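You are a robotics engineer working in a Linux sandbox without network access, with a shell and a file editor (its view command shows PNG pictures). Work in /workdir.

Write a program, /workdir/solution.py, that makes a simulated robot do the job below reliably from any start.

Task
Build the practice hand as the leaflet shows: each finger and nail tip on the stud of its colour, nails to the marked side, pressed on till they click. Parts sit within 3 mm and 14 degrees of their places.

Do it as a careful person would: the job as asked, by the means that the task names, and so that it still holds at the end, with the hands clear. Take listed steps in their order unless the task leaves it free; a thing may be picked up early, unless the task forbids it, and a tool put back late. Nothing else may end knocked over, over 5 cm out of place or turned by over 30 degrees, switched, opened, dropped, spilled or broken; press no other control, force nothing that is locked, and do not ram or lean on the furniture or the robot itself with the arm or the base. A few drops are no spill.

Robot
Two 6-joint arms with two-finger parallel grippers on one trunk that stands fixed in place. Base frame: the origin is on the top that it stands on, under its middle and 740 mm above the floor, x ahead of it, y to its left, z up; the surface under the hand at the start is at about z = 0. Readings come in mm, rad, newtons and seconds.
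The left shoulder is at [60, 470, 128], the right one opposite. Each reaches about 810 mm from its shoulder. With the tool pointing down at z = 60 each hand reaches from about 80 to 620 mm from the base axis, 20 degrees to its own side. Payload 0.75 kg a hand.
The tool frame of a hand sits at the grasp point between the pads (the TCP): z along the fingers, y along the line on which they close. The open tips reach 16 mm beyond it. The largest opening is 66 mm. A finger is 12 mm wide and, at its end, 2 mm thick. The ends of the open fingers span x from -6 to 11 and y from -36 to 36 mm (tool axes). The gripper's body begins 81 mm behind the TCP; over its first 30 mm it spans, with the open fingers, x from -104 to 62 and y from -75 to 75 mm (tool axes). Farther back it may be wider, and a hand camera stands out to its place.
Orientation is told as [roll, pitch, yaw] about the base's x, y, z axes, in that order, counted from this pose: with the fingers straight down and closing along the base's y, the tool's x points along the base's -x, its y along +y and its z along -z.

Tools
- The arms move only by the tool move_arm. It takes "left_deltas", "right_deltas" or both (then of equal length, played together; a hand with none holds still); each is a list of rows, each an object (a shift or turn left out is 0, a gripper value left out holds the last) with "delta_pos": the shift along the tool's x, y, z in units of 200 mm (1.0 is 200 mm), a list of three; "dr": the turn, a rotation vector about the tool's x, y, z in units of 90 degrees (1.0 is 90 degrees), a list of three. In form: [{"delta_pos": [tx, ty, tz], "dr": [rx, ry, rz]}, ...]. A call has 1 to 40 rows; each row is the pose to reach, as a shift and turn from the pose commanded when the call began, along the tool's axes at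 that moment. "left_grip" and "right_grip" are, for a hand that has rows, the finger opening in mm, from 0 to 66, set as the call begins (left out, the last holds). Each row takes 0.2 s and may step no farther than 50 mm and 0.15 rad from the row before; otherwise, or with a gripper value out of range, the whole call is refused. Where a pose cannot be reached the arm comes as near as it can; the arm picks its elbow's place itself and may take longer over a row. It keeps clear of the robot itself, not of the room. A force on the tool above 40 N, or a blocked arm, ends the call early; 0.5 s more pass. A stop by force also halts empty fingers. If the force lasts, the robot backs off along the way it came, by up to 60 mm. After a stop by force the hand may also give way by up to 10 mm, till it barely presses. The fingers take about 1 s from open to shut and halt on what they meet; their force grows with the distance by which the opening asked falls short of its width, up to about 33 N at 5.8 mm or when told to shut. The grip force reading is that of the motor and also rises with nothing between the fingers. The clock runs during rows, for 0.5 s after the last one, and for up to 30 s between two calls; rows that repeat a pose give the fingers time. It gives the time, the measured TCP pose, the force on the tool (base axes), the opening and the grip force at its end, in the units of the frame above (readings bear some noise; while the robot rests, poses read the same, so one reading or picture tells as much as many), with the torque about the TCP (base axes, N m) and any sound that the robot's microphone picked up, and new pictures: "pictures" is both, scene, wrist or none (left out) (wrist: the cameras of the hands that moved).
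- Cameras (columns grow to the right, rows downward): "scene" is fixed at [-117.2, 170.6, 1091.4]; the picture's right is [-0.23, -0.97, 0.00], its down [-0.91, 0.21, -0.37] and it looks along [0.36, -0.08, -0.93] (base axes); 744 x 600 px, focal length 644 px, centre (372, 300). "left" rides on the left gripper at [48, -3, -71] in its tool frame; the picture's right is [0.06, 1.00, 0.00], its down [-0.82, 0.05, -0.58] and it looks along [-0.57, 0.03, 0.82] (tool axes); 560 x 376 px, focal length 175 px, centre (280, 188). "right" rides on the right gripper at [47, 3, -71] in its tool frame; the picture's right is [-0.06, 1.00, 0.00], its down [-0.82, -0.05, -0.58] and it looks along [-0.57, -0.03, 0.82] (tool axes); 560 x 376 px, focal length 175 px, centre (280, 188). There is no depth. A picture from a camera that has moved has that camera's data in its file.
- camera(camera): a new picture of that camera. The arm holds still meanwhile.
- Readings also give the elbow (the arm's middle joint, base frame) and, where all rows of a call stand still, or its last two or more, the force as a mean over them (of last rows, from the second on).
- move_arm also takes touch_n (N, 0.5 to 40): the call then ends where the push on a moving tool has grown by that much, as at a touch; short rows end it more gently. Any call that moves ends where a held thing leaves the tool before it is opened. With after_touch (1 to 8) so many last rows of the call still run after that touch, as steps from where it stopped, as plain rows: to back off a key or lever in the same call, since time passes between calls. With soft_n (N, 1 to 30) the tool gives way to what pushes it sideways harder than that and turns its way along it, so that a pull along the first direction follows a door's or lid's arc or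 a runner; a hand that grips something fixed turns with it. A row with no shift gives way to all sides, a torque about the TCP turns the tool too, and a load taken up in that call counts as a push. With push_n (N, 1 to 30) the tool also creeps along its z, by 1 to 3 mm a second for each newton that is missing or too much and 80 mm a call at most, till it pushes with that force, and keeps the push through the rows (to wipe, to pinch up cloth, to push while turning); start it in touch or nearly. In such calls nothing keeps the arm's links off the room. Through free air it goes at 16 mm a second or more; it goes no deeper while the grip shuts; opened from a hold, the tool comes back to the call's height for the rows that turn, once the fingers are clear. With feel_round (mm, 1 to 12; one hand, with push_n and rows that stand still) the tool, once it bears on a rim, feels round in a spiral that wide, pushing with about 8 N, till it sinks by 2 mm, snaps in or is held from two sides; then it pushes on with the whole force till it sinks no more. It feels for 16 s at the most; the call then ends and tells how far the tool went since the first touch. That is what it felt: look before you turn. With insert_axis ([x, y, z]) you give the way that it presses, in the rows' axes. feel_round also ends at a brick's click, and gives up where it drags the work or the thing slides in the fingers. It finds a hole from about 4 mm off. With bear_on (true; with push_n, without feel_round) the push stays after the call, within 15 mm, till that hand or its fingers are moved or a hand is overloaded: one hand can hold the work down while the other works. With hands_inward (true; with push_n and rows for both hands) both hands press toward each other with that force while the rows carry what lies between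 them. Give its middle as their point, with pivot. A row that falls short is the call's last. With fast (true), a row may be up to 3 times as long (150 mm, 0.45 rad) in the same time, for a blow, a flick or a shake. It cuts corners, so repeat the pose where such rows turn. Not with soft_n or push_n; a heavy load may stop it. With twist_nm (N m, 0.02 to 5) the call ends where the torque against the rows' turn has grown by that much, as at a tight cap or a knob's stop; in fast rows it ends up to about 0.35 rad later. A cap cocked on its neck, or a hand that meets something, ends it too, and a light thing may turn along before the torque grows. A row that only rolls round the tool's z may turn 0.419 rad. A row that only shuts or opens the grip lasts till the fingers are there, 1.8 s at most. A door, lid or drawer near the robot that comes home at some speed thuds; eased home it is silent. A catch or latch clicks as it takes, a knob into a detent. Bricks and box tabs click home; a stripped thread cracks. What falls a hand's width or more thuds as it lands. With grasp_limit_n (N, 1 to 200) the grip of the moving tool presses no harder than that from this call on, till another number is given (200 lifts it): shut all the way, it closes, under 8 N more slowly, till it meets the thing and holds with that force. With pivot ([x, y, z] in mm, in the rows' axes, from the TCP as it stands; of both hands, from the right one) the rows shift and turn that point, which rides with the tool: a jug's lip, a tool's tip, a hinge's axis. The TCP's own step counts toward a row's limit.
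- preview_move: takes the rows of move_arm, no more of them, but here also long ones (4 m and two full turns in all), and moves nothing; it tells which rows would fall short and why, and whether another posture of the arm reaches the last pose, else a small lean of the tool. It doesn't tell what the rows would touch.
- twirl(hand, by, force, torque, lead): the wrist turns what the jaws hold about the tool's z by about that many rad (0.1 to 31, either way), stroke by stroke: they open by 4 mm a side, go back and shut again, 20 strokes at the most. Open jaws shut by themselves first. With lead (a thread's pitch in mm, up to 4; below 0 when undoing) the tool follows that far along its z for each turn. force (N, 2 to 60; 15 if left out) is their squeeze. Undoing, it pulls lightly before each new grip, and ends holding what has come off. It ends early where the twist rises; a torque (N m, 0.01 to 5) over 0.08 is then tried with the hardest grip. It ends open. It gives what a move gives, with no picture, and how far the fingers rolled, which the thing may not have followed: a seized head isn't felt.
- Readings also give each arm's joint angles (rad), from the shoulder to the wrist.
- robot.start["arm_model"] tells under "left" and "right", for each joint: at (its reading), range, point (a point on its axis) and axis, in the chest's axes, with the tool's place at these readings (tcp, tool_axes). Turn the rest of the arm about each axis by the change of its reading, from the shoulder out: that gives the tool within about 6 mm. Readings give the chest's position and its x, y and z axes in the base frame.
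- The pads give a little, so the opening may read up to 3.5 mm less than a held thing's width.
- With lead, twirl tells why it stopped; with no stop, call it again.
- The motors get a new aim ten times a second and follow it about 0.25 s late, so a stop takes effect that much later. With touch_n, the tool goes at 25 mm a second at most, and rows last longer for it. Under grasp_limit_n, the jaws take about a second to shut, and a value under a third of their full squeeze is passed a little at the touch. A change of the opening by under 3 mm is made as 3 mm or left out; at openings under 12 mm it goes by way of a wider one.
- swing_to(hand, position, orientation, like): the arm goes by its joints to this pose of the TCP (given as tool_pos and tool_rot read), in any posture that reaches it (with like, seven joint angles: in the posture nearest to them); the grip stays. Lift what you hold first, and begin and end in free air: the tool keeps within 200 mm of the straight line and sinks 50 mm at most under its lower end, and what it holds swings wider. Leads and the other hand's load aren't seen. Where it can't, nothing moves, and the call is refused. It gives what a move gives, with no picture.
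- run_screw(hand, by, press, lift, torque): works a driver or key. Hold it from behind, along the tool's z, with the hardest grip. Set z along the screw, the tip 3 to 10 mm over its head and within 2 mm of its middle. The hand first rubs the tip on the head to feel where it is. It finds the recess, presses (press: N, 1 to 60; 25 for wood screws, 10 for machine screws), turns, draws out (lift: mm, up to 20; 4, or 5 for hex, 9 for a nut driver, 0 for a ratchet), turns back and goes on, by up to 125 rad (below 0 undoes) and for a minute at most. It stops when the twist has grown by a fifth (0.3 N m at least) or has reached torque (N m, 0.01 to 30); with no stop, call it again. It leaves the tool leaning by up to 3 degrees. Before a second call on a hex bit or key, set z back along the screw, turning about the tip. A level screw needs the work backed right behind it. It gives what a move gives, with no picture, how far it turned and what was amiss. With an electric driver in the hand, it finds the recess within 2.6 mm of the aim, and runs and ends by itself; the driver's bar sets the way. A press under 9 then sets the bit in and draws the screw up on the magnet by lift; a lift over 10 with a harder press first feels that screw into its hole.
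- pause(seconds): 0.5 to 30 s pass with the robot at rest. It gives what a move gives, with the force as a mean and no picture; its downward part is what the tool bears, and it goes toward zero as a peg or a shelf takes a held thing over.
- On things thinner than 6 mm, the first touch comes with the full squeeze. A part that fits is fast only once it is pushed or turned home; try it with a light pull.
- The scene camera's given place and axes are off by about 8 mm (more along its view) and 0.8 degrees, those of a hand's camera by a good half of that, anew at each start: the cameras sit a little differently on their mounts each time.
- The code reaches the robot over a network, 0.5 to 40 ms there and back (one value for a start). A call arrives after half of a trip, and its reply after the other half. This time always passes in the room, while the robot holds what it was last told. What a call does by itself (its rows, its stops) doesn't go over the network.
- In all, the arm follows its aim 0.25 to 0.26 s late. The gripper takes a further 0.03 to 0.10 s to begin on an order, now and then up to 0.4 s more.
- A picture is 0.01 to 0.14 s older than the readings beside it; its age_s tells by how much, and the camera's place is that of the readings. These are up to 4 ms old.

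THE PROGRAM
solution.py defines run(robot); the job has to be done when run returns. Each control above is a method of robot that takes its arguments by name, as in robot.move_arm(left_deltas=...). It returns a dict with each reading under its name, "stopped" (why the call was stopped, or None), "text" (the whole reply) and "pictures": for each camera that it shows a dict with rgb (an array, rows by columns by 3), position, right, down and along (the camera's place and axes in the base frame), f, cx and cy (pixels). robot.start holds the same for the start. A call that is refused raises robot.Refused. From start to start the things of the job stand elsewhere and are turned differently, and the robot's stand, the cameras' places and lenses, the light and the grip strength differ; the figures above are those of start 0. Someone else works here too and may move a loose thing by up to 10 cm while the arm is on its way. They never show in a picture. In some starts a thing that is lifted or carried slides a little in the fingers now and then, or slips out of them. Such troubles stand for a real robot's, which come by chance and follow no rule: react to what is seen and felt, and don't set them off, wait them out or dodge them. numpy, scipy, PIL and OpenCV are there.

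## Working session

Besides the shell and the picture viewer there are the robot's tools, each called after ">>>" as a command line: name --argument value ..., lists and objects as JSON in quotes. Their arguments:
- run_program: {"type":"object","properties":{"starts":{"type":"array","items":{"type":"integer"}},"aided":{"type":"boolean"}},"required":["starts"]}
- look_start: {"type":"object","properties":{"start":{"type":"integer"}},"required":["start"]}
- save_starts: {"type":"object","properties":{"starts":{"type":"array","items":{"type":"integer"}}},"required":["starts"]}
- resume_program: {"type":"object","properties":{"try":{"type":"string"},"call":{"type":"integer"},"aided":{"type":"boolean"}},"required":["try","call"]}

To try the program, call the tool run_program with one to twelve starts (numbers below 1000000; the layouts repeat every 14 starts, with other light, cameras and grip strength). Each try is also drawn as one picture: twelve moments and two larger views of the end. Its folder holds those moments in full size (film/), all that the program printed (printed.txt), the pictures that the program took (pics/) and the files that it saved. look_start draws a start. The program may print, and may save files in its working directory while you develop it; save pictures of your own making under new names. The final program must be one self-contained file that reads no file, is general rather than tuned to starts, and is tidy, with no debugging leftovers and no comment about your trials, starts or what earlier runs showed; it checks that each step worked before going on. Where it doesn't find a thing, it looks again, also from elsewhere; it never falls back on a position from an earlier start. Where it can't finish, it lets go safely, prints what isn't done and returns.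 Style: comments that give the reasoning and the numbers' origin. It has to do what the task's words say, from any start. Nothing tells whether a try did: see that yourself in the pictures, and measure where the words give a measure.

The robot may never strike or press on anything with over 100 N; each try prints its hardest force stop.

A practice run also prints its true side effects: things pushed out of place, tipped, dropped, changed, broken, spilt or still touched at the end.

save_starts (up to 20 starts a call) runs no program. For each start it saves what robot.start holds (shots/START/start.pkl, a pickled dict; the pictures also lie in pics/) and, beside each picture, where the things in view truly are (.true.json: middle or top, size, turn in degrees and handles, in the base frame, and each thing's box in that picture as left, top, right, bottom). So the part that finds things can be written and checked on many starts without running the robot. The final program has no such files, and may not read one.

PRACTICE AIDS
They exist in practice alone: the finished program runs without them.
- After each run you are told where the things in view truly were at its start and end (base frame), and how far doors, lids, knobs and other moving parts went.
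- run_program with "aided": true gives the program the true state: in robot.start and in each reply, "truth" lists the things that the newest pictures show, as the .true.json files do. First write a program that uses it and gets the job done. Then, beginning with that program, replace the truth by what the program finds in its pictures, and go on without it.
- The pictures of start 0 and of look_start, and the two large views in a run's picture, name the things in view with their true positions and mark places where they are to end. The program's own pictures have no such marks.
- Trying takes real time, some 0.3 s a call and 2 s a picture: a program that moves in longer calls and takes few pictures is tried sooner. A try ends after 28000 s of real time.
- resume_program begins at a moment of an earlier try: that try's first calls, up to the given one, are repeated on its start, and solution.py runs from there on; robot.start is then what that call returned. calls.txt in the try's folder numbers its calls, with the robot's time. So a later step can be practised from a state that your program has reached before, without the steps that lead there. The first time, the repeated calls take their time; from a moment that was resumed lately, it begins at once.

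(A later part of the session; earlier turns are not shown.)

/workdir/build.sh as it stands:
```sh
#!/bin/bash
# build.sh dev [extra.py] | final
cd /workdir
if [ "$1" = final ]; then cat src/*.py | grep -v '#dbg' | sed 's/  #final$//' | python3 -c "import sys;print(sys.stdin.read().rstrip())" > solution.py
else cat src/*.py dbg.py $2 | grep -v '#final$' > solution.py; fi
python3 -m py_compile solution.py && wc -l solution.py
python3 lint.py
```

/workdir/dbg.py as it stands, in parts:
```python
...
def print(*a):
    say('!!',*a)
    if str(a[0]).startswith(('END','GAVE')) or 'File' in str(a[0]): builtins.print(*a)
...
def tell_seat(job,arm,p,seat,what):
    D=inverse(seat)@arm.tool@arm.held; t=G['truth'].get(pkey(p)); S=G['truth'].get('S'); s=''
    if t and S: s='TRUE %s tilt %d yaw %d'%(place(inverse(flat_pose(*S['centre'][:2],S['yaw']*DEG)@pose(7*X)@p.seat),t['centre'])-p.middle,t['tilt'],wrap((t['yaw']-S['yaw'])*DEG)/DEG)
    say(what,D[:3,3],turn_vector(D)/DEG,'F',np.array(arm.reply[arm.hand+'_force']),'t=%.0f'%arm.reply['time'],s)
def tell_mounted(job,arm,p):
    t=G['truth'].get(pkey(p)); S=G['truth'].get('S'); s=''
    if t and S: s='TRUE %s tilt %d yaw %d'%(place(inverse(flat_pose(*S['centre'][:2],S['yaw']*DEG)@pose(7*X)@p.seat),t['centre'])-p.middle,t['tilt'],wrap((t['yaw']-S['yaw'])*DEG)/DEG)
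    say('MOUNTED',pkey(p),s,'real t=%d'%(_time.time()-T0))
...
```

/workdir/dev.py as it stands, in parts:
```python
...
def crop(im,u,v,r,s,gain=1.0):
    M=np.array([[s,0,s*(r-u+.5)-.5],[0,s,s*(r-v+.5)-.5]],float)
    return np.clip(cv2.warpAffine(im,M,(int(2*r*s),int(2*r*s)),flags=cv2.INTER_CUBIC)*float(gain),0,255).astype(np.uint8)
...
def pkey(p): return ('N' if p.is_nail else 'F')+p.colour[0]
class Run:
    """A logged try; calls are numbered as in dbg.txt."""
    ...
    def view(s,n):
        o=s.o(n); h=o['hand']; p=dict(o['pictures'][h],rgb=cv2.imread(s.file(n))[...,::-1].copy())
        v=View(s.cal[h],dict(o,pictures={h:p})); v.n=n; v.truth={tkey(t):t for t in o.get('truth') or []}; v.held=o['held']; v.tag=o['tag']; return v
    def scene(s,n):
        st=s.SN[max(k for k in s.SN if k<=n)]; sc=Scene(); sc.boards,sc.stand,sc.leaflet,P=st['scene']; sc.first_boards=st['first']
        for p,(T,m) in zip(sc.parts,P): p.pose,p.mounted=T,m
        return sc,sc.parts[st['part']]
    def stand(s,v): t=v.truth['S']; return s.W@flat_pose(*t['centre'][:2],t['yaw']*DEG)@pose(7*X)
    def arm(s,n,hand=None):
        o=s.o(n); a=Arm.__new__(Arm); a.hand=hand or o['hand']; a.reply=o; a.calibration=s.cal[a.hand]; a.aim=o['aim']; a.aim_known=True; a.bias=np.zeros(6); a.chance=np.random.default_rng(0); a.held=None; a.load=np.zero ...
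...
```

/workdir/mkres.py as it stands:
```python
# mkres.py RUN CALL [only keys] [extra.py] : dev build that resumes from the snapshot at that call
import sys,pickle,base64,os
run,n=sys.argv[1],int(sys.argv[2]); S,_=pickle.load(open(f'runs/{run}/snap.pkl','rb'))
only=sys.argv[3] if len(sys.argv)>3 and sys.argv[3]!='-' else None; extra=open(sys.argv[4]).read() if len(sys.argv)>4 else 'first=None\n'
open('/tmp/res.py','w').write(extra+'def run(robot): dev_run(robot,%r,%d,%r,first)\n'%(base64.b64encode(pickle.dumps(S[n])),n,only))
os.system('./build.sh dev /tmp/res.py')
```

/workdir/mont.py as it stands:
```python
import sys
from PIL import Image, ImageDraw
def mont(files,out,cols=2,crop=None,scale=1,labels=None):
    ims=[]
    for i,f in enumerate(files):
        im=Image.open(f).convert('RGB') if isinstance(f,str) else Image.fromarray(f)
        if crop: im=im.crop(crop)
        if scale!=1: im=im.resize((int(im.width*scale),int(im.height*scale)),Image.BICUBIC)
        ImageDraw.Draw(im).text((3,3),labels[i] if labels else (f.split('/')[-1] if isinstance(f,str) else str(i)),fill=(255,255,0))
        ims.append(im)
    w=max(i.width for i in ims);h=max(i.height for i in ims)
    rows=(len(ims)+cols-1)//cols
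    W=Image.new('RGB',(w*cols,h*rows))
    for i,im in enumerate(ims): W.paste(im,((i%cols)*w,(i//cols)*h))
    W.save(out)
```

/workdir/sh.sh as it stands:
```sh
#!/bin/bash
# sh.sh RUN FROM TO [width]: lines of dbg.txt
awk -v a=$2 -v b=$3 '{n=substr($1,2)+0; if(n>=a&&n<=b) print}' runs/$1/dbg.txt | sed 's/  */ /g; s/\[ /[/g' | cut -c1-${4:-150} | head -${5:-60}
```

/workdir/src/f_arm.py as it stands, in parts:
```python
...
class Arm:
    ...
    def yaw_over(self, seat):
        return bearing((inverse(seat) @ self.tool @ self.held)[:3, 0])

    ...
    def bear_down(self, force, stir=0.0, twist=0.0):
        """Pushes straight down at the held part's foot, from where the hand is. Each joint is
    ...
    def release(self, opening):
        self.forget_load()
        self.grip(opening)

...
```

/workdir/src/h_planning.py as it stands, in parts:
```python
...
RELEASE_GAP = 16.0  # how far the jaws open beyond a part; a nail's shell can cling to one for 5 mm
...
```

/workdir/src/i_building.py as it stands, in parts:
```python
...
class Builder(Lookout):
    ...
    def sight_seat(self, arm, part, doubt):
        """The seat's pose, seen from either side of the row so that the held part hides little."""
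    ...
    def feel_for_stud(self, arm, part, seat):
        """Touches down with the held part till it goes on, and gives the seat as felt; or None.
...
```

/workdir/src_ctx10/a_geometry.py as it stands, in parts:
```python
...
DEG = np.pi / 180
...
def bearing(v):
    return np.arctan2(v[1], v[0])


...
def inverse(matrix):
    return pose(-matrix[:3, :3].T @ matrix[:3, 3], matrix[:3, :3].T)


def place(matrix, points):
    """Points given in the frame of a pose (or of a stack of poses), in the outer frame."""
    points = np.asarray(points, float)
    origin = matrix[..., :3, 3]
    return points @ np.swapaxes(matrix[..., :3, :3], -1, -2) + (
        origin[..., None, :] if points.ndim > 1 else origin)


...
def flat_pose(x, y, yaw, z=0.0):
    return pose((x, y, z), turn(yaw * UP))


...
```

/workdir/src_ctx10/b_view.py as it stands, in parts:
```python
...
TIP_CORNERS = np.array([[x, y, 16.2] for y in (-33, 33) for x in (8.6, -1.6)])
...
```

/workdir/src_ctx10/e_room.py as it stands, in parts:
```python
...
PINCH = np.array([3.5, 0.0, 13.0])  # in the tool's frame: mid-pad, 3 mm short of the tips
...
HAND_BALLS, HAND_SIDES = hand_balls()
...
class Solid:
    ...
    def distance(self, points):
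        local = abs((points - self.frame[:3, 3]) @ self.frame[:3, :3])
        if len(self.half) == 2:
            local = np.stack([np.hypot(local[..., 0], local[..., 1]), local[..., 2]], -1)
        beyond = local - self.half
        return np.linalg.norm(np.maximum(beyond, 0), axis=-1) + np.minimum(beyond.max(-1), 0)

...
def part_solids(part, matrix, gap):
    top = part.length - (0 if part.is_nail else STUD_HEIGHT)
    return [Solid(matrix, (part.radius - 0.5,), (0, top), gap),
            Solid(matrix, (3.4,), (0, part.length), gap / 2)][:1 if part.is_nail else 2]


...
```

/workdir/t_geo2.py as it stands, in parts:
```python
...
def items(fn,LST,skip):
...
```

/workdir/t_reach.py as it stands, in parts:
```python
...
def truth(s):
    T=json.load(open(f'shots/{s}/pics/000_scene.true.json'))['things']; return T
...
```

```bash
cd /workdir && export OMP_NUM_THREADS=1 OPENBLAS_NUM_THREADS=1 && ./sh.sh 030_start63 84 110 200 40; cat > /tmp/a.py <<'EOF'
from dev import *
R=Run('030_start63')
for n in range(88,100):
    o=R.o(n); a=R.arm(n); T=a.tool
    print(n,o['tag'],o['rows'],o['options'],place(T,PINCH).round(0),'z',T[:3,2].round(2),'x',T[:3,0].round(2),'q',a.joints,o['left_force'],o['left_grip_width'])
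print(R.o(96)['text'][:900])
EOF
PYTHONPATH=. python3 /tmp/a.py
```

```text
#86 MOUNTED Fr TRUE [0.4 0.1 0. ] tilt 0 yaw 0 real t=249
#88 overview 0.96 moved [0.1 -1.3 0. ] -0.2 [200.1 17.3 0. ] -103.9 ERR [0.3 -1.7 0. ] -0.3
#88 == inspect Fy
#92 inspect Fy 0.70 [272. 324. 8.] tilt 90 ERR [0.8 1.4 0.2] tilt 1
#92 move Fy 6.3 False
#92 plan left lean -90 pinch [1.5 1.6 27. ] open+49 roll 0
#94 hover 0.66 [-0.6 -1.3 0. ]
#94 hover Fy 0.70 [272. 322. 8.] tilt 90 ERR [0.2 0.1 0.2] tilt 1
#96 >> left stopped in row 3 : the force on the tool passed its limit at 46 N (the readings are from after the stop)
#96 !! The yellow finger: the left arm stopped in row 3 (left hand): the force on the tool passed its limit at 46 N (the readings are from after the stop); the commanded pose is now the measured one.
#99 == inspect Fy
#103 inspect Fy 0.70 [271. 324. 8.] tilt 90 ERR [-0.4 1.6 0.2] tilt 1
#103 move Fy 6.7 False
#103 plan left lean -90 pinch [1.5 1.6 27. ] open+49 roll 0
#107 hover 0.59 [-0.1 1.1 0. ]
#107 hover Fy 0.70 [271. 325. 8.] tilt 90 ERR [-0.5 2.6 0.2] tilt 1Traceback (most recent call last):
  File "/tmp/a.py", line 1, in <module>
    from dev import *
  File "/workdir/dev.py", line 2, in <module>
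    exec(compile(''.join(open(f).read() for f in sorted(glob.glob('/workdir/src/*.py'))),'SRC','exec'))
    ~~~~^^^^^^^^^^^^^^^^^^^^^^^^^^^^^^^^^^^^^^^^^^^^^^^^^^^^^^^^^^^^^^^^^^^^^^^^^^^^^^^^^^^^^^^^^^^^^^^
  File "SRC", line 9, in <module>
    M=[inverse(read_tool(o,h))@read_camera(o['pictures'][h]) for o in L if h in o['pictures']]
    ^^
ModuleNotFoundError: No module named 'cv2'
```

```bash
cd /workdir && ./sh.sh 030_start58 700 760 170 50; echo; ./sh.sh 030_start64 655 790 150 90
```

```text
#700 held 0.95 w 14.4 foot [-0.2 -0. 0.3] turn [-0. 2. -0.] [-1.9 -1. -0.6] tilt -1 yaw 3
#702 held 0.97 w 14.4 foot [-0.4 0. 0.2] turn [-0. 0.9 -0. ] [-1.5 -1.3 -0.7] tilt -2 yaw 2
#702 stand 0.63 moved [1.1 1.2 0. ] -0.0 [152.7 -35.9 0. ] -81.2 ERR [1.2 -0.4 0. ] 0.3
#702 seat [-0. 0. 0.]
#702 aim [-0.8 -0.8 0. ]
#707 above [-0.4 -0. 11.9] [-0.1 0.1 -0.1] F [0.3 0.2 -1.9] t=1335 TRUE [-0.3 0.5 12.5] tilt 3 yaw -2
#708 touch [-0.5 0.1 8. ] [0.1 0.3 0.3] F [-0.9 1.1 4.4] t=1336 TRUE [-0.3 0.5 8.5] tilt 3 yaw -2
#708 wiggle 0
#709 step [-0.3 -0. 5.1] [0.1 0.2 0.3] F [0.2 2.7 6.9] t=1337 TRUE [-0.3 0.5 5.5] tilt 3 yaw -2
#709 wiggle 0
#710 step [-0.3 -0.2 4.3] [0.1 0.3 0.3] F [-0.2 1.4 5.8] t=1339 TRUE [-0.3 0.5 4.5] tilt 3 yaw -2
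#711 >> right heard: snap
#711 pushed 16 [0. -0.1 -0.6] [0.1 0.1 0.3] F [-0.4 4.8 15.7] t=1340 TRUE [-0.4 -0.5 0.5] tilt 2 yaw 0
#714 MOUNTED Nb TRUE [-0.4 -0.5 0.5] tilt 1 yaw 0 real t=1256
#716 overview 0.91 moved [-0.9 -1.2 0. ] 0.1 [151.3 -35.2 0. ] -81.1 ERR [0.2 -1.7 0. ] 0.4
#716 == inspect Np
#720 inspect Np 0.85 [-13. -298. 7.] tilt 92 ERR [0.5 -0.1 0.5] tilt -7
#720 move Np 4.1 False
#720 plan right lean -105 pinch [1.1 0.2 12. ] open+14 roll -0
#724 hover 0.94 [1.1 -0.4 0. ]
#724 hover Np 0.85 [-12. -299. 7.] tilt 92 ERR [1.6 -0.5 0.5] tilt -7
#727 down [-0.3 0.8 -0.2] [-0.2, 0.8, 1.8]
#727 at grasp [-0.3 0.8 -0.2] [-0.2, 0.8, 1.8]
#728 width 13.7 8.5 15
#729 !! The purple nail tip: there is no place to set it down.
#730 !! While setting the purple nail tip down: there is no place to set it down.
#731 !! While setting the purple nail tip down: there is no place to set it down.
#732 target [-14.5 -281.3 7.1]
#735 down [0.1 1.5 -0.1] [0.7, -0.2, 10.8]
#737 == inspect Np
#741 inspect Np 0.94 [-10. -296. 6.] tilt 92 ERR [1.5 -0.4 0.5] tilt -7
#741 move Np 4.5 False
#741 plan right lean -105 pinch [1.1 0.2 10.5] open+14 roll 0
#744 hover 0.91 [-0.5 -0. 0. ]
#744 hover Np 0.94 [-10. -296. 6.] tilt 92 ERR [1. -0.4 0.5] tilt -7
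#746 down [-0. 0. 0.7] [-0.7, 1.2, 1.2]
#746 at grasp [-0. 0. 0.7] [-0.7, 1.2, 1.2]
#747 width 13.3 8.5 15
#748 target [227.5 -129.1 6.3]
#752 down [0.4 0.6 2.1] [0.4, 1.8, 12.5]
#754 == inspect Np
#758 inspect Np 0.72 [235. -145. 6.] tilt 93 ERR [0.9 -0.3 0.3] tilt -6
#758 move Np 2.1 True
#758 plan right lean 60 pinch [0.2 0.1 10.5] open+14 roll -0

#662 board off plan [7.5 -2.3] -0.8 total [-10.4 6. ] -0.6 ERR [-0.4 -0.6]
#662 == inspect Ny
#667 inspect Ny 0.77 [199. -185. 7.] tilt 93 ERR [-0.3 -1.1 0.4] tilt -6
#667 move Ny 4.9 False
#667 plan right lean -90 pinch [-1. 0.1 19. ] open+36 roll 3
#670 hover 0.57 [0.4 0.5 0. ]
#670 hover Ny 0.77 [199. -185. 7.] tilt 93 ERR [0.1 -0.7 0.4] tilt -6
#673 down [0.1 0.2 -0.4] [0.8, 0.7, 2.6]
#673 at grasp [0.1 0.2 -0.4] [0.8, 0.7, 2.6]
#674 width 0.0 20 40
#674 !! The yellow nail tip: the jaws shut to 0 mm, not on it.
#675 == inspect Ny
#679 inspect Ny 0.92 [184. -169. 9.] tilt 86 ERR [-0.9 -0.1 0.8] tilt -1
#679 move Ny 9.7 False
#679 eased 4.1
#679 slide [190.4 -205.4 11.2] [167.6 -205.4 11.2]
#685 in [-0.1 0. 0.2] [0.6, 1.4, 1.2]
#686 slid [5.3 -0.5 0.1] [4.7, 3.6, -2.1]
#695 board off plan [7.1 0.1] -0.6 total [-20.5 5.2] -0.7 ERR [-0.5 -0.4]
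#695 == inspect Ny
#699 inspect Ny 0.86 [184. -169. 9.] tilt 86 ERR [-0.7 -0.3 0.9] tilt -1
#699 move Ny 4.6 False
#699 plan right lean -90 pinch [-0.3 -2. 19. ] open+36 roll 4
#703 hover 0.89 [-0.5 -0.2 0. ]
#703 hover Ny 0.86 [184. -170. 9.] tilt 86 ERR [-1.2 -0.5 0.9] tilt -1
#706 down [1.8 -0.2 0.2] [1.7, 0.9, 1.6]
#707 at grasp [0.1 0.1 0.2] [-0.5, 0.9, 0.0]
#708 width 25.1 20 40
#709 target [269. -182. 7.3]
#715 down [2.1 1.2 2.2] [0.0, -0.7, 10.5]
#717 == inspect Ny
#722 inspect Ny 0.91 [239. -184. 9.] tilt 86 ERR [0.3 -1.3 -0.1] tilt 0
#722 move Ny 1.2 True
#722 plan right lean 52 pinch [-0. 0.2 12. ] open+14 roll 0
#725 hover 0.94 [-0.2 0.4 0. ]
#725 hover Ny 0.91 [239. -184. 9.] tilt 86 ERR [0.1 -0.9 -0.1] tilt 0
#727 down [0.8 0. -0.1] [0.1, 0.9, 2.9]
#727 at grasp [0.8 0. -0.1] [0.1, 0.9, 2.9]
#728 width 15.2 10.5 17
#729 target [232. -182. 0.]
#732 held 0.70 w 15.2 foot [-0.4 0.3 -0.5] turn [0. 3.7 0. ] [-1.6 0.8 1.2] tilt 3 yaw -9
#732 slip taken over
#736 down [1.2 1.5 1.5] [-0.2, -2.2, 8.3]
#738 == inspect Ny
#743 inspect Ny 0.57 [234. -183. 19.] tilt 0 ERR [-0.5 -2.4 0.1] tilt 0 yaw -5
#743 plan right lean 18 pinch [0. 0. 11.] open+14 roll 0
#746 hover 0.42 [0.1 0.3 0. ]
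#746 hover Ny 0.57 [234. -183. 19.] tilt 0 ERR [-0.4 -2. 0.1] tilt 0 yaw -5
#748 down [0.7 -0.1 0.3] [-0.1, 1.1, 2.4]
#748 at grasp [0.7 -0.1 0.3] [-0.1, 1.1, 2.4]
#749 width 14.8 10.5 17
#750 == mount Ny
#752 held 0.84 w 14.8 foot [0.7 -0.6 0.3] turn [-0. -0.8 -0. ] [-0.3 -0.6 -1.2] tilt -3 yaw -5
#754 held 0.72 w 14.8 foot [0. -0.5 1.1] turn [-0. -1.5 -0. ] [-0. 0.1 -1.6] tilt -2 yaw -5
#754 stand 0.41 moved [0.2 0.6 0. ] 0.1 [147.9 -2.3 0. ] -97.9 ERR [1. 0.5 0. ] -0.1
#754 seat [0.2 -0.1 -0. ]
#754 aim [-0.4 0.8 0. ]
#757 above [0.5 0.2 12.8] [0.2 0.1 0.2] F [-0.6 1.5 2.5] t=1475 TRUE [1.1 1.3 14. ] tilt 3 yaw 4
#758 touch [-0.2 0. 7.2] [-0. 0.2 -0. ] F [0. 0.7 5.6] t=1476 TRUE [1.2 0.3 8. ] tilt 6 yaw 4
#758 wiggle 0
#759 step [0.1 -0.2 4.9] [-0. 0.2 -0.2] F [0.6 5.3 8.8] t=1478 TRUE [1.2 0.3 6. ] tilt 6 yaw 4
#759 wiggle 0
#760 step [0.1 -0.2 4.4] [0.1 0.3 -0.2] F [-0.3 2.1 8.5] t=1479 TRUE [1.2 0.3 5. ] tilt 6 yaw 4
#761 pushed 16 [0.5 0.1 3.4] [0.1 0.2 -0.2] F [1.1 11.2 19. ] t=1481 TRUE [2.2 0.5 5. ] tilt 8 yaw 2
#762 pushed 22 [2.9 -0.3 -1.3] [0. -0.9 -0.1] F [1.4 7.7 19.6] t=1482 TRUE [3.3 -0.4 4. ] tilt 12 yaw 0
#763 turned [3.2 0.6 -2.2] [2.1 -0.7 6.3] F [0.8 5.9 11.3] t=1484 TRUE [3.3 -0.4 4. ] tilt 11 yaw 6
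#764 pushed 22 [4. 0.8 -3.8] [2.2 -0.9 6.4] F [2.9 12.9 23.5] t=1485 TRUE [3.3 -0.4 5. ] tilt 11 yaw 4
#765 turned [3.9 -1. -4.2] [-1.5 -0.9 -6.5] F [0. 3.9 8.7] t=1487 TRUE [2.2 0.5 5. ] tilt 9 yaw -6
#766 pushed 22 [5.8 -1.2 -8.2] [-1.5 -1.6 -6.6] F [1.2 9.3 21.2] t=1488 TRUE [2.2 0.5 4. ] tilt 8 yaw -6
#768 held 0.52 w 14.4 foot [-9.5 -0.9 -6.2] turn [-0.8 0.9 -6.5] [-0.4 4.1 -3.5] tilt -8 yaw 7
#775 regrip w=15.2 [1.5 -0.1 -2.1] [0. -0.6 -0.4] F [-0.1 -1. 3.7] t=1497 TRUE [0.1 1.2 5. ] tilt 3 yaw -6
#776 pushed 16 [2.8 1. -3.7] [0.2 -0.9 -0.4] F [0.9 5.7 17.9] t=1499 TRUE [0.9 2.3 4. ] tilt 7 yaw -9
#777 pushed 22 [3.6 0.8 -4.8] [0.3 -1.1 -0.3] F [1.2 11.2 25.4] t=1500 TRUE [2. 1.5 4. ] tilt 8 yaw -9
#782 regrip w=14.8 [-0.2 -0.5 -0.1] [-0.2 0.2 -0.3] F [0.1 -0.2 0.4] t=1506 TRUE [0.2 0.2 5. ] tilt 0 yaw -9
#783 >> right heard: snap
#783 pushed 16 [0.5 -0.3 -5.1] [-0.1 -0.4 -0.2] F [1.8 14.2 15.4] t=1507 TRUE [0.2 0.2 0. ] tilt 0 yaw -8
#786 MOUNTED Ny TRUE [0.2 0.2 0. ] tilt 0 yaw -8 real t=1355
#788 overview 0.81 moved [0.1 -0.7 0. ] 0.1 [147.2 -2.3 0. ] -97.8 ERR [1.2 -0.2 0. ] -0.0
#788 == inspect Ng
```

```bash
cd /workdir && echo "PYTHONPATH=$PYTHONPATH"; export OMP_NUM_THREADS=1 OPENBLAS_NUM_THREADS=1; cp /tmp/a.py t_tmp.py && python3 t_tmp.py; ./sh.sh 030_start63 107 135 170 30
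```

```text
88 mount Fr 1 {'pictures': 'wrist', 'left_grip': 66.0} [230.  23. 192.] z [-0.13  0.03 -0.99] x [ 0.96 -0.24 -0.13] q [-1.17  0.51 -0.64 -0.08  1.82  2.13] [-3.9, 7.6, -3.2] 66.0
89 inspect Fy 14 {'left_grip': 66.0} [268. 315.  40.] z [-0.26 -0.22 -0.94] x [ 0.72  0.6  -0.34] q [-0.41 -0.03  0.71 -0.32  1.11  2.17] [4.7, -2.4, -0.4] 66.0
90 inspect Fy 1 {'pictures': 'wrist', 'left_grip': 66.0} [268. 315.  40.] z [-0.26 -0.22 -0.94] x [ 0.72  0.6  -0.34] q [-0.41 -0.03  0.71 -0.32  1.11  2.17] [4.8, -2.9, -0.3] 66.0
91 inspect Fy 15 {'left_grip': 66.0} [246. 286.  40.] z [ 0.1  -0.33 -0.94] x [-0.27  0.9  -0.34] q [-0.63 -0.28  0.98 -0.33  0.66  0.85] [1.2, 0.0, 1.7] 66.0
92 inspect Fy 1 {'pictures': 'wrist', 'left_grip': 66.0} [246. 286.  40.] z [ 0.1  -0.33 -0.94] x [-0.28  0.9  -0.34] q [-0.63 -0.28  0.98 -0.33  0.66  0.85] [-0.2, 0.0, 2.7] 66.0
93 pick Fy 8 {'left_grip': 66.0} [272. 325.  36.] z [-0.01 -0.27 -0.96] x [ 0.04  0.96 -0.27] q [-0.4  -0.18  0.89 -0.34  0.84  1.38] [1.5, -1.7, 3.5] 66.0
94 pick Fy 1 {'pictures': 'wrist'} [272. 325.  36.] z [-0.01 -0.27 -0.96] x [ 0.04  0.96 -0.27] q [-0.4  -0.18  0.89 -0.34  0.84  1.38] [1.5, -0.5, 2.1] 66.0
95 pick Fy 1 {} [272. 324.  26.] z [-0.   -0.27 -0.96] x [ 0.04  0.96 -0.27] q [-0.41 -0.16  0.91 -0.35  0.79  1.4 ] [0.9, 0.5, 2.2] 66.0
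96 pick Fy 3 {} [269. 325.  18.] z [-0.02 -0.28 -0.96] x [ 0.04  0.96 -0.28] q [-0.4  -0.14  0.92 -0.37  0.77  1.44] [-0.3, -0.2, -3.1] 66.0
97 recover 0 {} [269. 324.  18.] z [-0.02 -0.28 -0.96] x [ 0.05  0.96 -0.28] q [-0.41 -0.14  0.92 -0.37  0.77  1.44] [-0.5, -1.8, -1.1] 66.0
98 recover 1 {'grasp_limit_n': 200, 'left_grip': 66.0} [269. 324.  18.] z [-0.02 -0.28 -0.96] x [ 0.05  0.96 -0.28] q [-0.41 -0.14  0.92 -0.37  0.77  1.44] [1.5, -0.8, -0.2] 66.0
99 recover 3 {} [269. 324.  57.] z [-0.02 -0.28 -0.96] x [ 0.05  0.96 -0.28] q [-0.41 -0.24  0.85 -0.32  0.93  1.36] [-0.2, -0.1, -3.3] 66.0
#107 hover 0.59 [-0.1 1.1 0. ]
#107 hover Fy 0.70 [271. 325. 8.] tilt 90 ERR [-0.5 2.6 0.2] tilt 1
#114 down [0.6 0.2 0.4] [0.3, -0.5, 2.1]
#114 at grasp [0.6 0.2 0.4] [0.3, -0.5, 2.1]
#115 width 53.8 49 56
#116 target [383. 259.9 7.8]
#122 down [1.8 0.1 1.1] [-1.8, 1.7, 7.3]
#124 == inspect Fy
#129 inspect Fy 0.67 [380. 286. 8.] tilt 90 ERR [-0.9 1.7 0.2] tilt 1
#129 move Fy 1.2 True
#129 plan left lean 52 pinch [-0.2 0. 24.2] open+14 roll 0
#133 hover 0.91 [-1. -0.2 0. ]
#133 hover Fy 0.67 [379. 286. 8.] tilt 90 ERR [-1.8 1.5 0.2] tilt 1Traceback (most recent call last):
  File "/workdir/t_tmp.py", line 6, in <module>
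    print(R.o(96)['text'][:900])
          ~~~~~~~^^^^^^^^
KeyError: 'text'
```

```bash
cd /workdir && export OMP_NUM_THREADS=1 OPENBLAS_NUM_THREADS=1; cat > t_tmp.py <<'EOF'
from dev import *
R=Run('030_start63')
ims=[]
for n in (94,107):
    v=R.view(n); ims.append(crop(v.rgb,280,150,130,3))
    print(n,{k:(t['centre'],t['yaw']) for k,t in v.truth.items() if k in('Fy','BL')})
mont(ims,'v/c63.png')
sc,p=R.scene(99)
b=sc.boards['left']; print(b[:3,3],bearing(b[:3,0])/DEG, R.W[:3,3],bearing(R.W[:3,0])/DEG)
for n in list(range(94,98))+list(range(107,115)):
    a=R.arm(n); T=a.tool; o=R.o(n)
    c=place(inverse(b),place(T,TIP_CORNERS))
    print(n,o['rows'],place(T,PINCH).round(1),'tips beyond edge',(c[:,1]-85).round(1),'x',c[:,0].round(0),'z',c[:,2].round(1),o['left_force'],o['left_moment'], 'aim z %.1f'%place(o['aim'],PINCH)[2])
EOF
python3 t_tmp.py
```

```text
94 {'Fy': ([264.0, 325.0, 8.0], 89.0), 'BL': ([159.0, 238.0, 10.0], -94.0)}
107 {'Fy': ([264.0, 325.0, 8.0], 89.0), 'BL': ([159.0, 238.0, 10.0], -94.0)}
[165.67 237.85   0.  ] -4.762351462709963 [4.22 0.07 0.  ] -0.6042285027668823
94 1 [272.1 325.4  35.7] tips beyond edge [13.6  3.8 16.6  6.8] x [ 66.  66. 132. 132.] z [31.2 34.  31.3 34.1] [1.5, -0.5, 2.1] [0.05, 0.07, 0.05] aim z 33.6
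95 1 [271.7 323.8  26.1] tips beyond edge [12.   2.2 15.   5.2] x [ 65.  66. 131. 132.] z [21.3 24.1 21.9 24.7] [0.9, 0.5, 2.2] [0.07, 0.05, 0.03] aim z 23.6
96 3 [269.4 324.5  18. ] tips beyond edge [12.8  3.  15.2  5.4] x [ 63.  63. 129. 129.] z [13.6 16.4 13.4 16.2] [-0.3, -0.2, -3.1] [-0.03, -0.05, 0.03] aim z 4.9
97 0 [269.1 324.4  18.4] tips beyond edge [12.7  2.9 15.   5.2] x [ 63.  63. 129. 129.] z [14.  16.8 13.8 16.6] [-0.5, -1.8, -1.1] [0.06, -0.01, 0.03] aim z 19.0
107 1 [270.3 325.5  35.6] tips beyond edge [ 7.3 17.1  3.2 13. ] x [130. 130.  64.  64.] z [33.9 31.2 34.  31.2] [3.5, -1.0, -0.4] [0.05, 0.05, -0.16] aim z 35.9
108 1 [271.1 326.7  27. ] tips beyond edge [ 8.4 18.2  4.7 14.4] x [131. 130.  65.  65.] z [25.5 22.7 25.1 22.3] [0.9, -0.7, 1.9] [0.05, 0.07, 0.02] aim z 23.5
109 1 [270.5 326.8  24.2] tips beyond edge [ 8.4 18.2  4.8 14.6] x [130. 130.  64.  64.] z [22.4 19.7 22.5 19.8] [-1.6, -0.2, 1.7] [0.03, 0.07, 0.04] aim z 24.4
110 1 [270.9 325.7  24.3] tips beyond edge [ 7.4 17.2  3.7 13.4] x [131. 130.  65.  64.] z [22.6 19.8 22.7 19.9] [0.0, -0.3, -1.0] [0.04, 0.07, -0.02] aim z 25.7
111 1 [271.3 326.2  24.2] tips beyond edge [ 7.8 17.6  4.3 14.1] x [131. 131.  65.  65.] z [22.7 19.9 22.4 19.7] [-0.9, -0.5, -1.4] [-0.03, -0.01, 0.06] aim z 25.2
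112 1 [271.3 325.9  24.5] tips beyond edge [ 7.5 17.3  4.  13.8] x [131. 131.  65.  65.] z [22.9 20.1 22.7 19.9] [-1.1, 1.1, 0.4] [0.06, 0.02, -0.09] aim z 25.3
113 1 [271.3 325.9  24.5] tips beyond edge [ 7.5 17.3  4.  13.8] x [131. 131.  65.  65.] z [22.9 20.1 22.7 19.9] [1.2, -0.1, -0.9] [0.05, 0.01, -0.1] aim z 25.3
114 3 [271.8 326.7   7.1] tips beyond edge [ 8.4 18.2  4.7 14.5] x [132. 131.  66.  65.] z [5.4 2.6 5.5 2.7] [0.3, -0.5, 2.1] [0.04, 0.04, 0.0] aim z 4.9
```

View /workdir/v/c63.png

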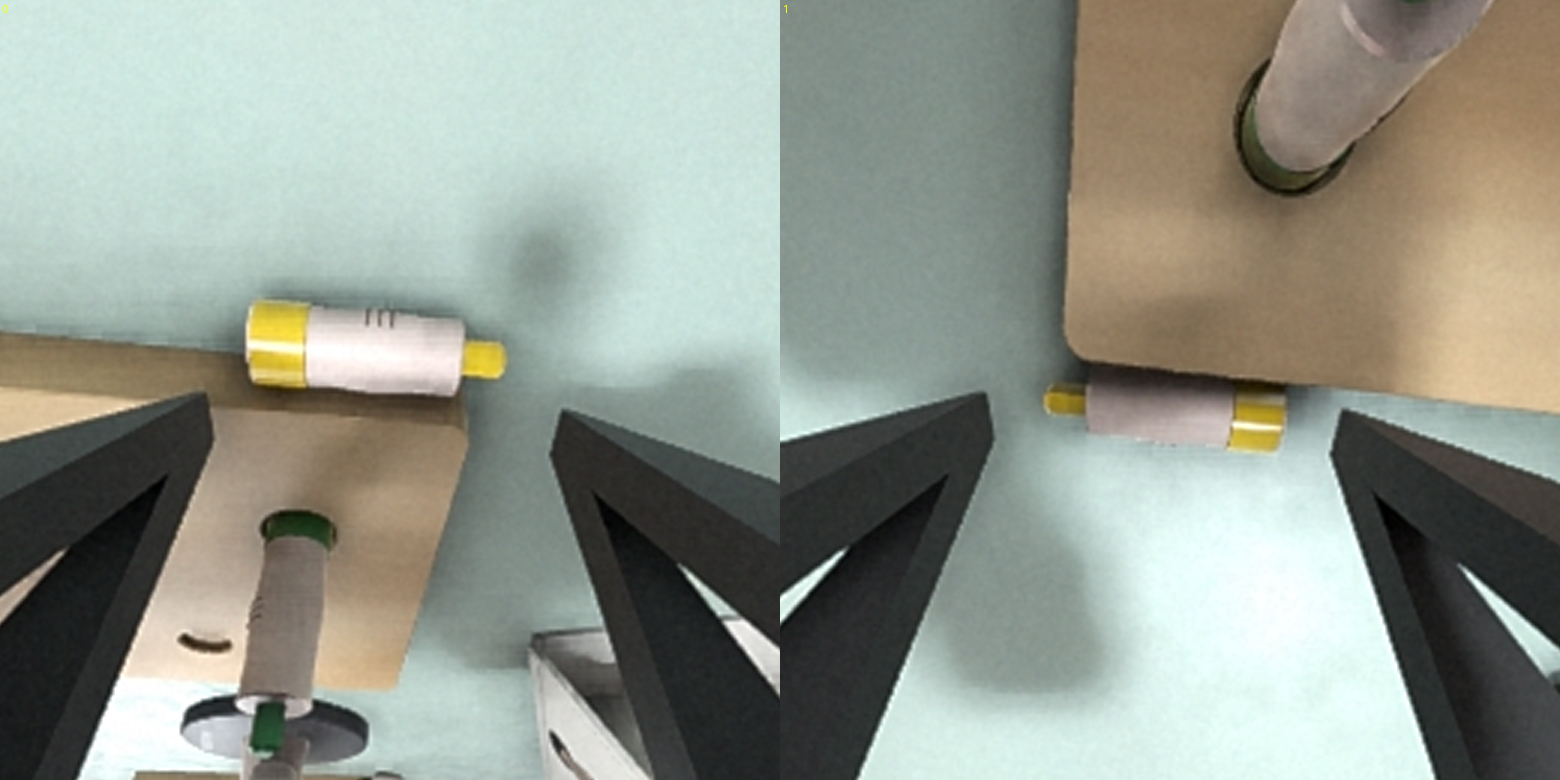

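```bash
cd /workdir && export OMP_NUM_THREADS=1 OPENBLAS_NUM_THREADS=1; grep "== mount" runs/030_start69/dbg.txt | head -10; cat > x_yaw.py <<'EOF'
def first(job,part):
    arm=job.arms[job.busy]; arm.clicked=False
    seat=job.feel_for_stud(arm,part,job.sight_seat(arm,part,2.5))
    def tw(yaw,force,what):
        arm.bear_down(force,twist=yaw*DEG-arm.yaw_over(seat)); S=G['truth']['S']
        tell_seat(job,arm,part,seat,'%s %d/%dN S%d M%.2f'%(what,yaw,force,S['yaw'],arm.reply[arm.hand+'_moment'][2]))
    for yaw in (6,12,16,20): tw(yaw,2,'pre')
    for yaw,force in ((20,16),(20,22),(18,22),(16,22),(14,22),(12,22),(10,22),(6,22)):
        if arm.clicked: break
        tw(yaw,force,'push')
    arm.bear_down(0)
    for yaw in (24,12,6,0,-6,-12,-18,-24,-12,0): tw(yaw,0,'post')
    arm.release(2*part.radius+RELEASE_GAP); tell_seat(job,arm,part,seat,'released') if arm.held is not None else None
    tell_mounted(job,arm,part)
    return True
EOF
N=$(grep "== mount Fy" runs/030_start69/dbg.txt | head -1 | sed 's/#\([0-9]*\).*/\1/'); echo $N; python3 mkres.py 030_start69 $N - x_yaw.py; sed -n "${N}p;$((N+1))p" runs/030_start69/calls.txt; wc -l runs/030_start69/calls.txt
```

```text
#115 == mount Fr
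#150 == mount Fy
#181 == mount Fg
#212 == mount Fb
#308 == mount Fp
#374 == mount Nr
#454 == mount Ny
#523 == mount Ng
#573 == mount Nb
#692 == mount Np
150
2355 solution.py
150 316.7 s move_arm
151 320.4 s move_arm
711 runs/030_start69/calls.txt
```

>>> resume_program --try "030_start69" --call 150 --aided true

```text
start 69: the program ran to its end; ended at 359 s after 28 calls; force stops 0; side effects: none; picture: runs/031_start69/film.png
truly, at the start (base frame, mm): practice hand stand middle [253.0, -2.0, 57.0], turned -134.0 degrees; practice thumb middle [294.0, 332.0, 10.0], turned -136.0 degrees; nail tip middle [231.0, -91.0, 9.0], turned -76.0 degrees; yellow banded finger middle [199.0, 202.0, 42.0], turned -57.0 degrees; nail tip middle [35.0, -208.0, 7.0], turned 177.0 degrees; green banded finger middle [242.0, 281.0, 47.0], turned -112.0 degrees; nail tip middle [251.0, -384.0, 7.0], turned -77.0 degrees; blue banded finger middle [82.0, 286.0, 44.0], turned -22.0 degrees; nail tip middle [305.0, -204.0, 19.0], turned 61.0 degrees; purple banded finger middle [232.0, 335.0, 8.0], turned -91.0 degrees; nail tip middle [105.0, -312.0, 6.0], turned 124.0 degrees; practice hand parts board middle [167.0, -219.0, 10.0], turned -93.0 degrees; towel middle [420.0, 779.0, 20.0], its own corners [[343.0, 677.0, 22.0], [397.0, 792.0, 2.0], [340.0, 905.0, 8.0], [535.0, 748.0, 3.0]], 36% lying open; practice hand parts board middle [161.0, 243.0, 10.0], turned -92.0 degrees
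truly, at the end (base frame, mm): practice hand stand middle [252.0, -1.0, 57.0], turned -134.0 degrees; practice thumb middle [292.0, 41.0, 90.0], turned -135.0 degrees; nail tip middle [231.0, -91.0, 9.0], turned -76.0 degrees; yellow banded finger middle [271.0, 19.0, 131.0], turned -119.0 degrees; nail tip middle [35.0, -208.0, 7.0], turned 177.0 degrees; nail tip middle [251.0, -384.0, 7.0], turned -77.0 degrees; blue banded finger middle [82.0, 287.0, 44.0], turned -22.0 degrees; nail tip middle [305.0, -204.0, 19.0], turned 61.0 degrees; nail tip middle [105.0, -312.0, 6.0], turned 124.0 degrees; practice hand leaflet middle [474.0, 17.0, 133.0], turned -94.0 degrees; practice hand parts board middle [160.0, 244.0, 10.0], turned -92.0 degrees; practice hand parts board middle [167.0, -219.0, 10.0], turned -93.0 degrees
END calls 28 real 209 cpu 2 mounted 1 failures 0
```

```bash
cd /workdir && ./sh.sh 031_start69 150 200 170 50
```

```text
#152 held 0.78 w 15.5 foot [-0.5 -0. 0.9] turn [0. -1.1 0. ] [-2. 1.2 0.1] tilt 1 yaw 5
#154 held 0.78 w 15.5 foot [-0.5 0.1 1. ] turn [0. -0.9 0. ] [-2.2 0.8 0.5] tilt 1 yaw 5
#154 stand 0.87 moved [0.8 0. 0. ] 0.1 [250.8 -7.7 0. ] -133.5 ERR [0.6 -0.7 0. ] 0.4
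#154 seat [0.2 -0.2 0. ]
#154 aim [0. 0. 0.]
#157 above [-0.3 -0.4 12.9] [-0. 0.1 -0.1] F [0.7 -0.5 1.8] t=327 TRUE [0.6 0.5 12. ] tilt 0 yaw -4
#158 touch [-0.4 -0.3 9.9] [0.2 0.1 -0. ] F [0.6 -1.3 11.3] t=328 TRUE [0.6 0.5 9. ] tilt 0 yaw -4
#158 wiggle 0
#159 step [-0.9 -1.5 5.3] [-0.1 0.2 0. ] F [-0.5 -1.2 2.5] t=330 TRUE [-0.1 -0.2 4. ] tilt 0 yaw -4
#159 wiggle 0
#160 step [-1. -1.7 2.3] [-0.2 0.2 0.1] F [2.2 -3.3 5.6] t=331 TRUE [-0.1 -0.2 1. ] tilt 0 yaw -4
#161 pre 6/2N S-134 M-0.08 [0.1 -0. 2.2] [-0.6 0.2 5.6] F [2.3 -2.4 8.8] t=333 TRUE [-0.1 -0.2 1. ] tilt 1 yaw 0
#162 pre 12/2N S-134 M-0.08 [0.5 0.4 2.2] [-1. 0.1 11.6] F [2.6 -5.6 8.1] t=334 TRUE [-0.1 -0.2 1. ] tilt 1 yaw 6
#163 pre 16/2N S-134 M-0.07 [0.5 0.7 2.2] [-1.2 0.1 15.6] F [2.5 -1.8 7.4] t=336 TRUE [-0.1 -0.2 1. ] tilt 1 yaw 11
#164 pre 20/2N S-134 M-0.17 [0.3 0.4 2. ] [-1.5 0.1 19.5] F [1.3 -1.9 6.9] t=338 TRUE [-0.1 -0.2 1. ] tilt 1 yaw 13
#165 push 20/16N S-134 M-0.11 [0.2 0.3 1.9] [-1.5 0.1 19.9] F [0.3 1.6 18.4] t=339 TRUE [-0.1 -0.2 1. ] tilt 1 yaw 15
#166 >> left heard: snap
#166 push 20/22N S-134 M0.02 [0.3 0. 1.1] [-1.5 0.1 19.9] F [2.7 -5.4 24.8] t=341 TRUE [-0.1 -0.2 0. ] tilt 0 yaw 15
#168 post 24/0N S-134 M-0.25 [0.1 -0.2 1.1] [-1.7 0.2 23. ] F [2.8 -2.4 -0.4] t=344 TRUE [0.6 0.5 0. ] tilt 0 yaw 15
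#169 post 12/0N S-134 M0.27 [0.1 -0. 1.2] [-0.8 0.2 12.8] F [0.5 -1.4 -3.7] t=345 TRUE [0.6 0.5 0. ] tilt 0 yaw 15
#170 post 6/0N S-134 M0.25 [0.4 -0.2 1.2] [-0.4 0.3 6.8] F [-0.1 0.1 -3.5] t=347 TRUE [0.6 0.5 0. ] tilt 0 yaw 15
#171 post 0/0N S-134 M0.27 [0.4 -0.1 1.2] [0.2 0.3 1.2] F [0.6 -1.7 -2.1] t=348 TRUE [0.6 0.5 0. ] tilt 0 yaw 15
#172 post -6/0N S-134 M0.29 [0.4 0.1 1.2] [0.7 0.3 -5. ] F [1.6 -3.1 -0.8] t=350 TRUE [0.6 0.5 0. ] tilt 0 yaw 15
#173 post -12/0N S-134 M0.26 [0.1 0.3 1.2] [1.3 0.4 -11.2] F [-0.7 -1.2 -3.5] t=352 TRUE [0.6 0.5 0. ] tilt 0 yaw 15
#174 post -18/0N S-134 M0.21 [0.1 0.4 1.2] [1.8 0.5 -17.4] F [-0.3 1.1 -4. ] t=353 TRUE [0.6 0.5 0. ] tilt 0 yaw 15
#175 post -24/0N S-135 M0.17 [0.6 0.8 1.3] [2.3 0.4 -23.2] F [0.9 -4.5 -1.6] t=355 TRUE [-0.1 -0.7 0. ] tilt 0 yaw 15
#176 post -12/0N S-134 M-0.29 [-0.1 -0.4 1. ] [1.3 0.6 -12.9] F [1.5 -0.7 0.6] t=356 TRUE [-0.1 -0.2 0. ] tilt 0 yaw 15
#177 post 0/0N S-134 M-0.23 [-0.2 -0.7 1.1] [0.3 0.7 -0.6] F [-0.2 1.2 -3.4] t=358 TRUE [-0.1 -0.2 0. ] tilt 0 yaw 15
#178 MOUNTED Fy TRUE [-0.1 -0.2 0. ] tilt 0 yaw 15 real t=209
#178 !! END calls 28 real 209 cpu 2 mounted 1 failures 0
```

```bash
cd /workdir && export OMP_NUM_THREADS=1 OPENBLAS_NUM_THREADS=1; cat > x_yaw.py <<'EOF'
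def first(job,part):
    arm=job.arms[job.busy]; arm.clicked=False
    seat=job.feel_for_stud(arm,part,job.sight_seat(arm,part,2.5))
    def tw(yaw,force,what):
        arm.bear_down(force,twist=yaw*DEG-arm.yaw_over(seat)); S=G['truth']['S']
        tell_seat(job,arm,part,seat,'%s %d/%dN S%d M%.2f'%(what,yaw,force,S['yaw'],arm.reply[arm.hand+'_moment'][2]))
    for yaw in (10,20,24,28,32,20,10,0,-6,-10,-14,-18,-22,-10,0): tw(yaw,2,'pre')
    return True
EOF
python3 mkres.py 030_start69 150 - x_yaw.py
```

```text
2348 solution.py
```

>>> resume_program --try "030_start69" --call 150 --aided true

```text
start 69: the program ran to its end; ended at 355 s after 25 calls; force stops 0; side effects: hand index is still touched; picture: runs/032_start69/film.png
truly, at the start (base frame, mm): practice hand stand middle [253.0, -2.0, 57.0], turned -134.0 degrees; practice thumb middle [294.0, 332.0, 10.0], turned -136.0 degrees; nail tip middle [231.0, -91.0, 9.0], turned -76.0 degrees; yellow banded finger middle [199.0, 202.0, 42.0], turned -57.0 degrees; nail tip middle [35.0, -208.0, 7.0], turned 177.0 degrees; green banded finger middle [242.0, 281.0, 47.0], turned -112.0 degrees; nail tip middle [251.0, -384.0, 7.0], turned -77.0 degrees; blue banded finger middle [82.0, 286.0, 44.0], turned -22.0 degrees; nail tip middle [305.0, -204.0, 19.0], turned 61.0 degrees; purple banded finger middle [232.0, 335.0, 8.0], turned -91.0 degrees; nail tip middle [105.0, -312.0, 6.0], turned 124.0 degrees; practice hand parts board middle [167.0, -219.0, 10.0], turned -93.0 degrees; towel middle [420.0, 779.0, 20.0], its own corners [[343.0, 677.0, 22.0], [397.0, 792.0, 2.0], [340.0, 905.0, 8.0], [535.0, 748.0, 3.0]], 36% lying open; practice hand parts board middle [161.0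, 243.0, 10.0], turned -92.0 degrees
truly, at the end (base frame, mm): practice hand stand middle [253.0, -2.0, 57.0], turned -134.0 degrees; practice thumb middle [293.0, 40.0, 90.0], turned -135.0 degrees; nail tip middle [231.0, -91.0, 9.0], turned -76.0 degrees; yellow banded finger middle [272.0, 17.0, 132.0], turned -133.0 degrees; nail tip middle [35.0, -208.0, 7.0], turned 177.0 degrees; nail tip middle [251.0, -384.0, 7.0], turned -77.0 degrees; blue banded finger middle [82.0, 287.0, 44.0], turned -22.0 degrees; nail tip middle [305.0, -204.0, 19.0], turned 61.0 degrees; nail tip middle [105.0, -312.0, 6.0], turned 124.0 degrees; practice hand leaflet middle [474.0, 17.0, 133.0], turned -94.0 degrees; practice hand parts board middle [160.0, 244.0, 10.0], turned -92.0 degrees; practice hand parts board middle [167.0, -219.0, 10.0], turned -93.0 degrees
END calls 25 real 36 cpu 2 mounted 1 failures 0
```

```bash
cd /workdir && ./sh.sh 032_start69 158 200 130 50 | sed 's/F \[[^]]*\] t=[0-9]*//'
```

```text
#158 touch [-0. -0.3 10.3] [0.2 -0. -0.1]  TRUE [0.6 0.5 9. ] tilt 0 yaw -4
#158 wiggle 0
#159 step [-0.8 -1.3 6. ] [-0.1 -0. 0. ]  TRUE [-0.1 -0.2 5. ] tilt 0 yaw -4
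#159 wiggle 0
#160 step [-1. -1.5 2.6] [-0.2 0.1 0.1]  TRUE [-0.1 -0.2 2. ] tilt 0 yaw -4
#161 pre 10/2N S-134 M-0.10 [0.2 0.1 1.8] [-0.9 -0. 9.6]  TRUE [-0.1 -0.2 1. ] tilt 1 yaw 4
#162 pre 20/2N S-134 M-0.20 [0.4 0.6 1.9] [-1.5 -0.1 19.3]  TRUE [-0.1 -0.2 1. ] tilt 1 yaw 13
#163 pre 24/2N S-134 M-0.17 [0.2 0.5 1.8] [-1.8 -0.1 23.4]  TRUE [-0.1 -0.2 1. ] tilt 1 yaw 18
#164 pre 28/2N S-134 M-0.28 [-0.1 0.2 1.6] [-2.1 -0.1 27.3]  TRUE [-0.1 -0.2 1. ] tilt 1 yaw 18
#165 pre 32/2N S-134 M-0.28 [-0.1 0.1 1.5] [-2.4 0.2 31.1]  TRUE [-0.1 -0.2 1. ] tilt 1 yaw 20
#166 pre 20/2N S-134 M0.05 [-0. 0.2 1.6] [-1.4 0.2 20.5]  TRUE [-0.1 -0.2 1. ] tilt 0 yaw 9
#167 pre 10/2N S-134 M0.08 [-0.1 -0.1 1.6] [-0.7 0.2 10.3]  TRUE [-0.8 -0.9 1. ] tilt 1 yaw 0
#168 pre 0/2N S-134 M0.10 [0. 0.2 1.5] [0.3 0.3 0.2]  TRUE [0.6 -0.9 1. ] tilt 1 yaw -11
#169 pre -6/2N S-134 M0.14 [-0. 0.6 1.4] [0.8 0.3 -5.6]  TRUE [-0.1 -0.2 1. ] tilt 1 yaw -15
#170 pre -10/2N S-134 M0.26 [-0.1 0.8 1.3] [1.2 0.3 -9.4]  TRUE [-0.1 -0.2 1. ] tilt 0 yaw -18
#171 pre -14/2N S-134 M0.26 [-0.3 0.9 1. ] [1.5 0.3 -13.3]  TRUE [-0.1 -0.2 1. ] tilt 0 yaw -18
#172 pre -18/2N S-134 M0.24 [-0.6 1.1 1. ] [1.9 0.5 -17.2]  TRUE [0.6 -0.9 1. ] tilt 1 yaw -18
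#173 pre -22/2N S-134 M0.26 [-0.8 1.3 1.2] [2.2 0.4 -20.9]  TRUE [0.6 -0.9 1. ] tilt 1 yaw -20
#174 pre -10/2N S-134 M-0.07 [-0.9 0.8 1.2] [1.3 0.4 -10.6]  TRUE [0.6 -0.9 1. ] tilt 1 yaw -9
#175 pre 0/2N S-134 M-0.07 [-1. 0.5 1.1] [0.4 0.4 -0.5]  TRUE [0.6 0.5 1. ] tilt 1 yaw 0
#175 !! END calls 25 real 36 cpu 2 mounted 1 failures 0
```

```bash
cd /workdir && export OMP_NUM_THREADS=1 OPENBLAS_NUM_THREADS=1
grep -h -A1 "heard: snap" runs/02[2-6]_start*/dbg.txt runs/030_*/dbg.txt | grep -v -E "heard|^--" | awk '{print $2, ($2=="pushed"?$3:"")}' | sort | uniq -c | head
cat > t_sweep.py <<'EOF'
from dev import *
import re
rows={}
for d in sorted(glob.glob('runs/023_*')+glob.glob('runs/026_*')+glob.glob('runs/030_*')):
    R=Run(d[5:])
    for n,st in R.SN.items():
        if st['what']!='mount': continue
        sc,p=R.scene(n); held=st['arms'][st['busy']][6]
        sol=[s for q in sc.parts if q.mounted and q.colour!=p.colour for s in part_solids(q,sc.stand@q.seat,3)]
        if not sol: continue
        g=[]
        for a in (0,8,-8,10,-10,12,-12):
            T=sc.stand@p.seat@flat_pose(0,0,a*DEG,2.0)@inverse(held)
            pts=place(T,HAND_BALLS[:,:3]+(p.radius-0.8)*HAND_SIDES[:,None]*Y)[HAND_SIDES!=0]
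            g.append(min(s.distance(pts).min() for s in sol))
        rows.setdefault(pkey(p),[]).append([g[0],min(g[1:3]),min(g[3:5]),min(g[5:])])
for k,v in rows.items():
    v=np.array(v); print(k,len(v),'median',np.median(v,0).round(1),'min',v.min(0).round(1))
EOF
python3 t_sweep.py
```

```text
    200 pushed 16
     29 pushed 22
      1 regrip 
      3 turned 
Fy 18 median [23.  22.2 22.  21.8] min [22.1 21.2 21.  20.7]
Fg 18 median [ 3.5  0.7  0.1 -0.2] min [ 3.   0.2 -0.4 -1. ]
Fb 19 median [ 3.2  0.4 -0.2 -0.9] min [ 0.9 -1.3 -1.9 -2.4]
Fp 18 median [ 2.4 -0.  -0.1 -0.2] min [ 0.7 -2.5 -2.6 -2.7]
Nr 19 median [4.9 1.4 0.6 0.2] min [-1.9 -4.8 -5.  -5. ]
Ny 18 median [10.5  9.3  9.   8.7] min [9.2 7.2 6.8 6.4]
Ng 18 median [7.5 5.9 5.6 5.3] min [4.9 2.8 2.4 2. ]
Nb 18 median [ 2.8  0.9  0.4 -0.1] min [ 1.5 -1.7 -2.5 -3.3]
Np 18 median [ 3.   0.4 -0.2 -0.8] min [ 0.9 -2.3 -3.1 -3.9]
```

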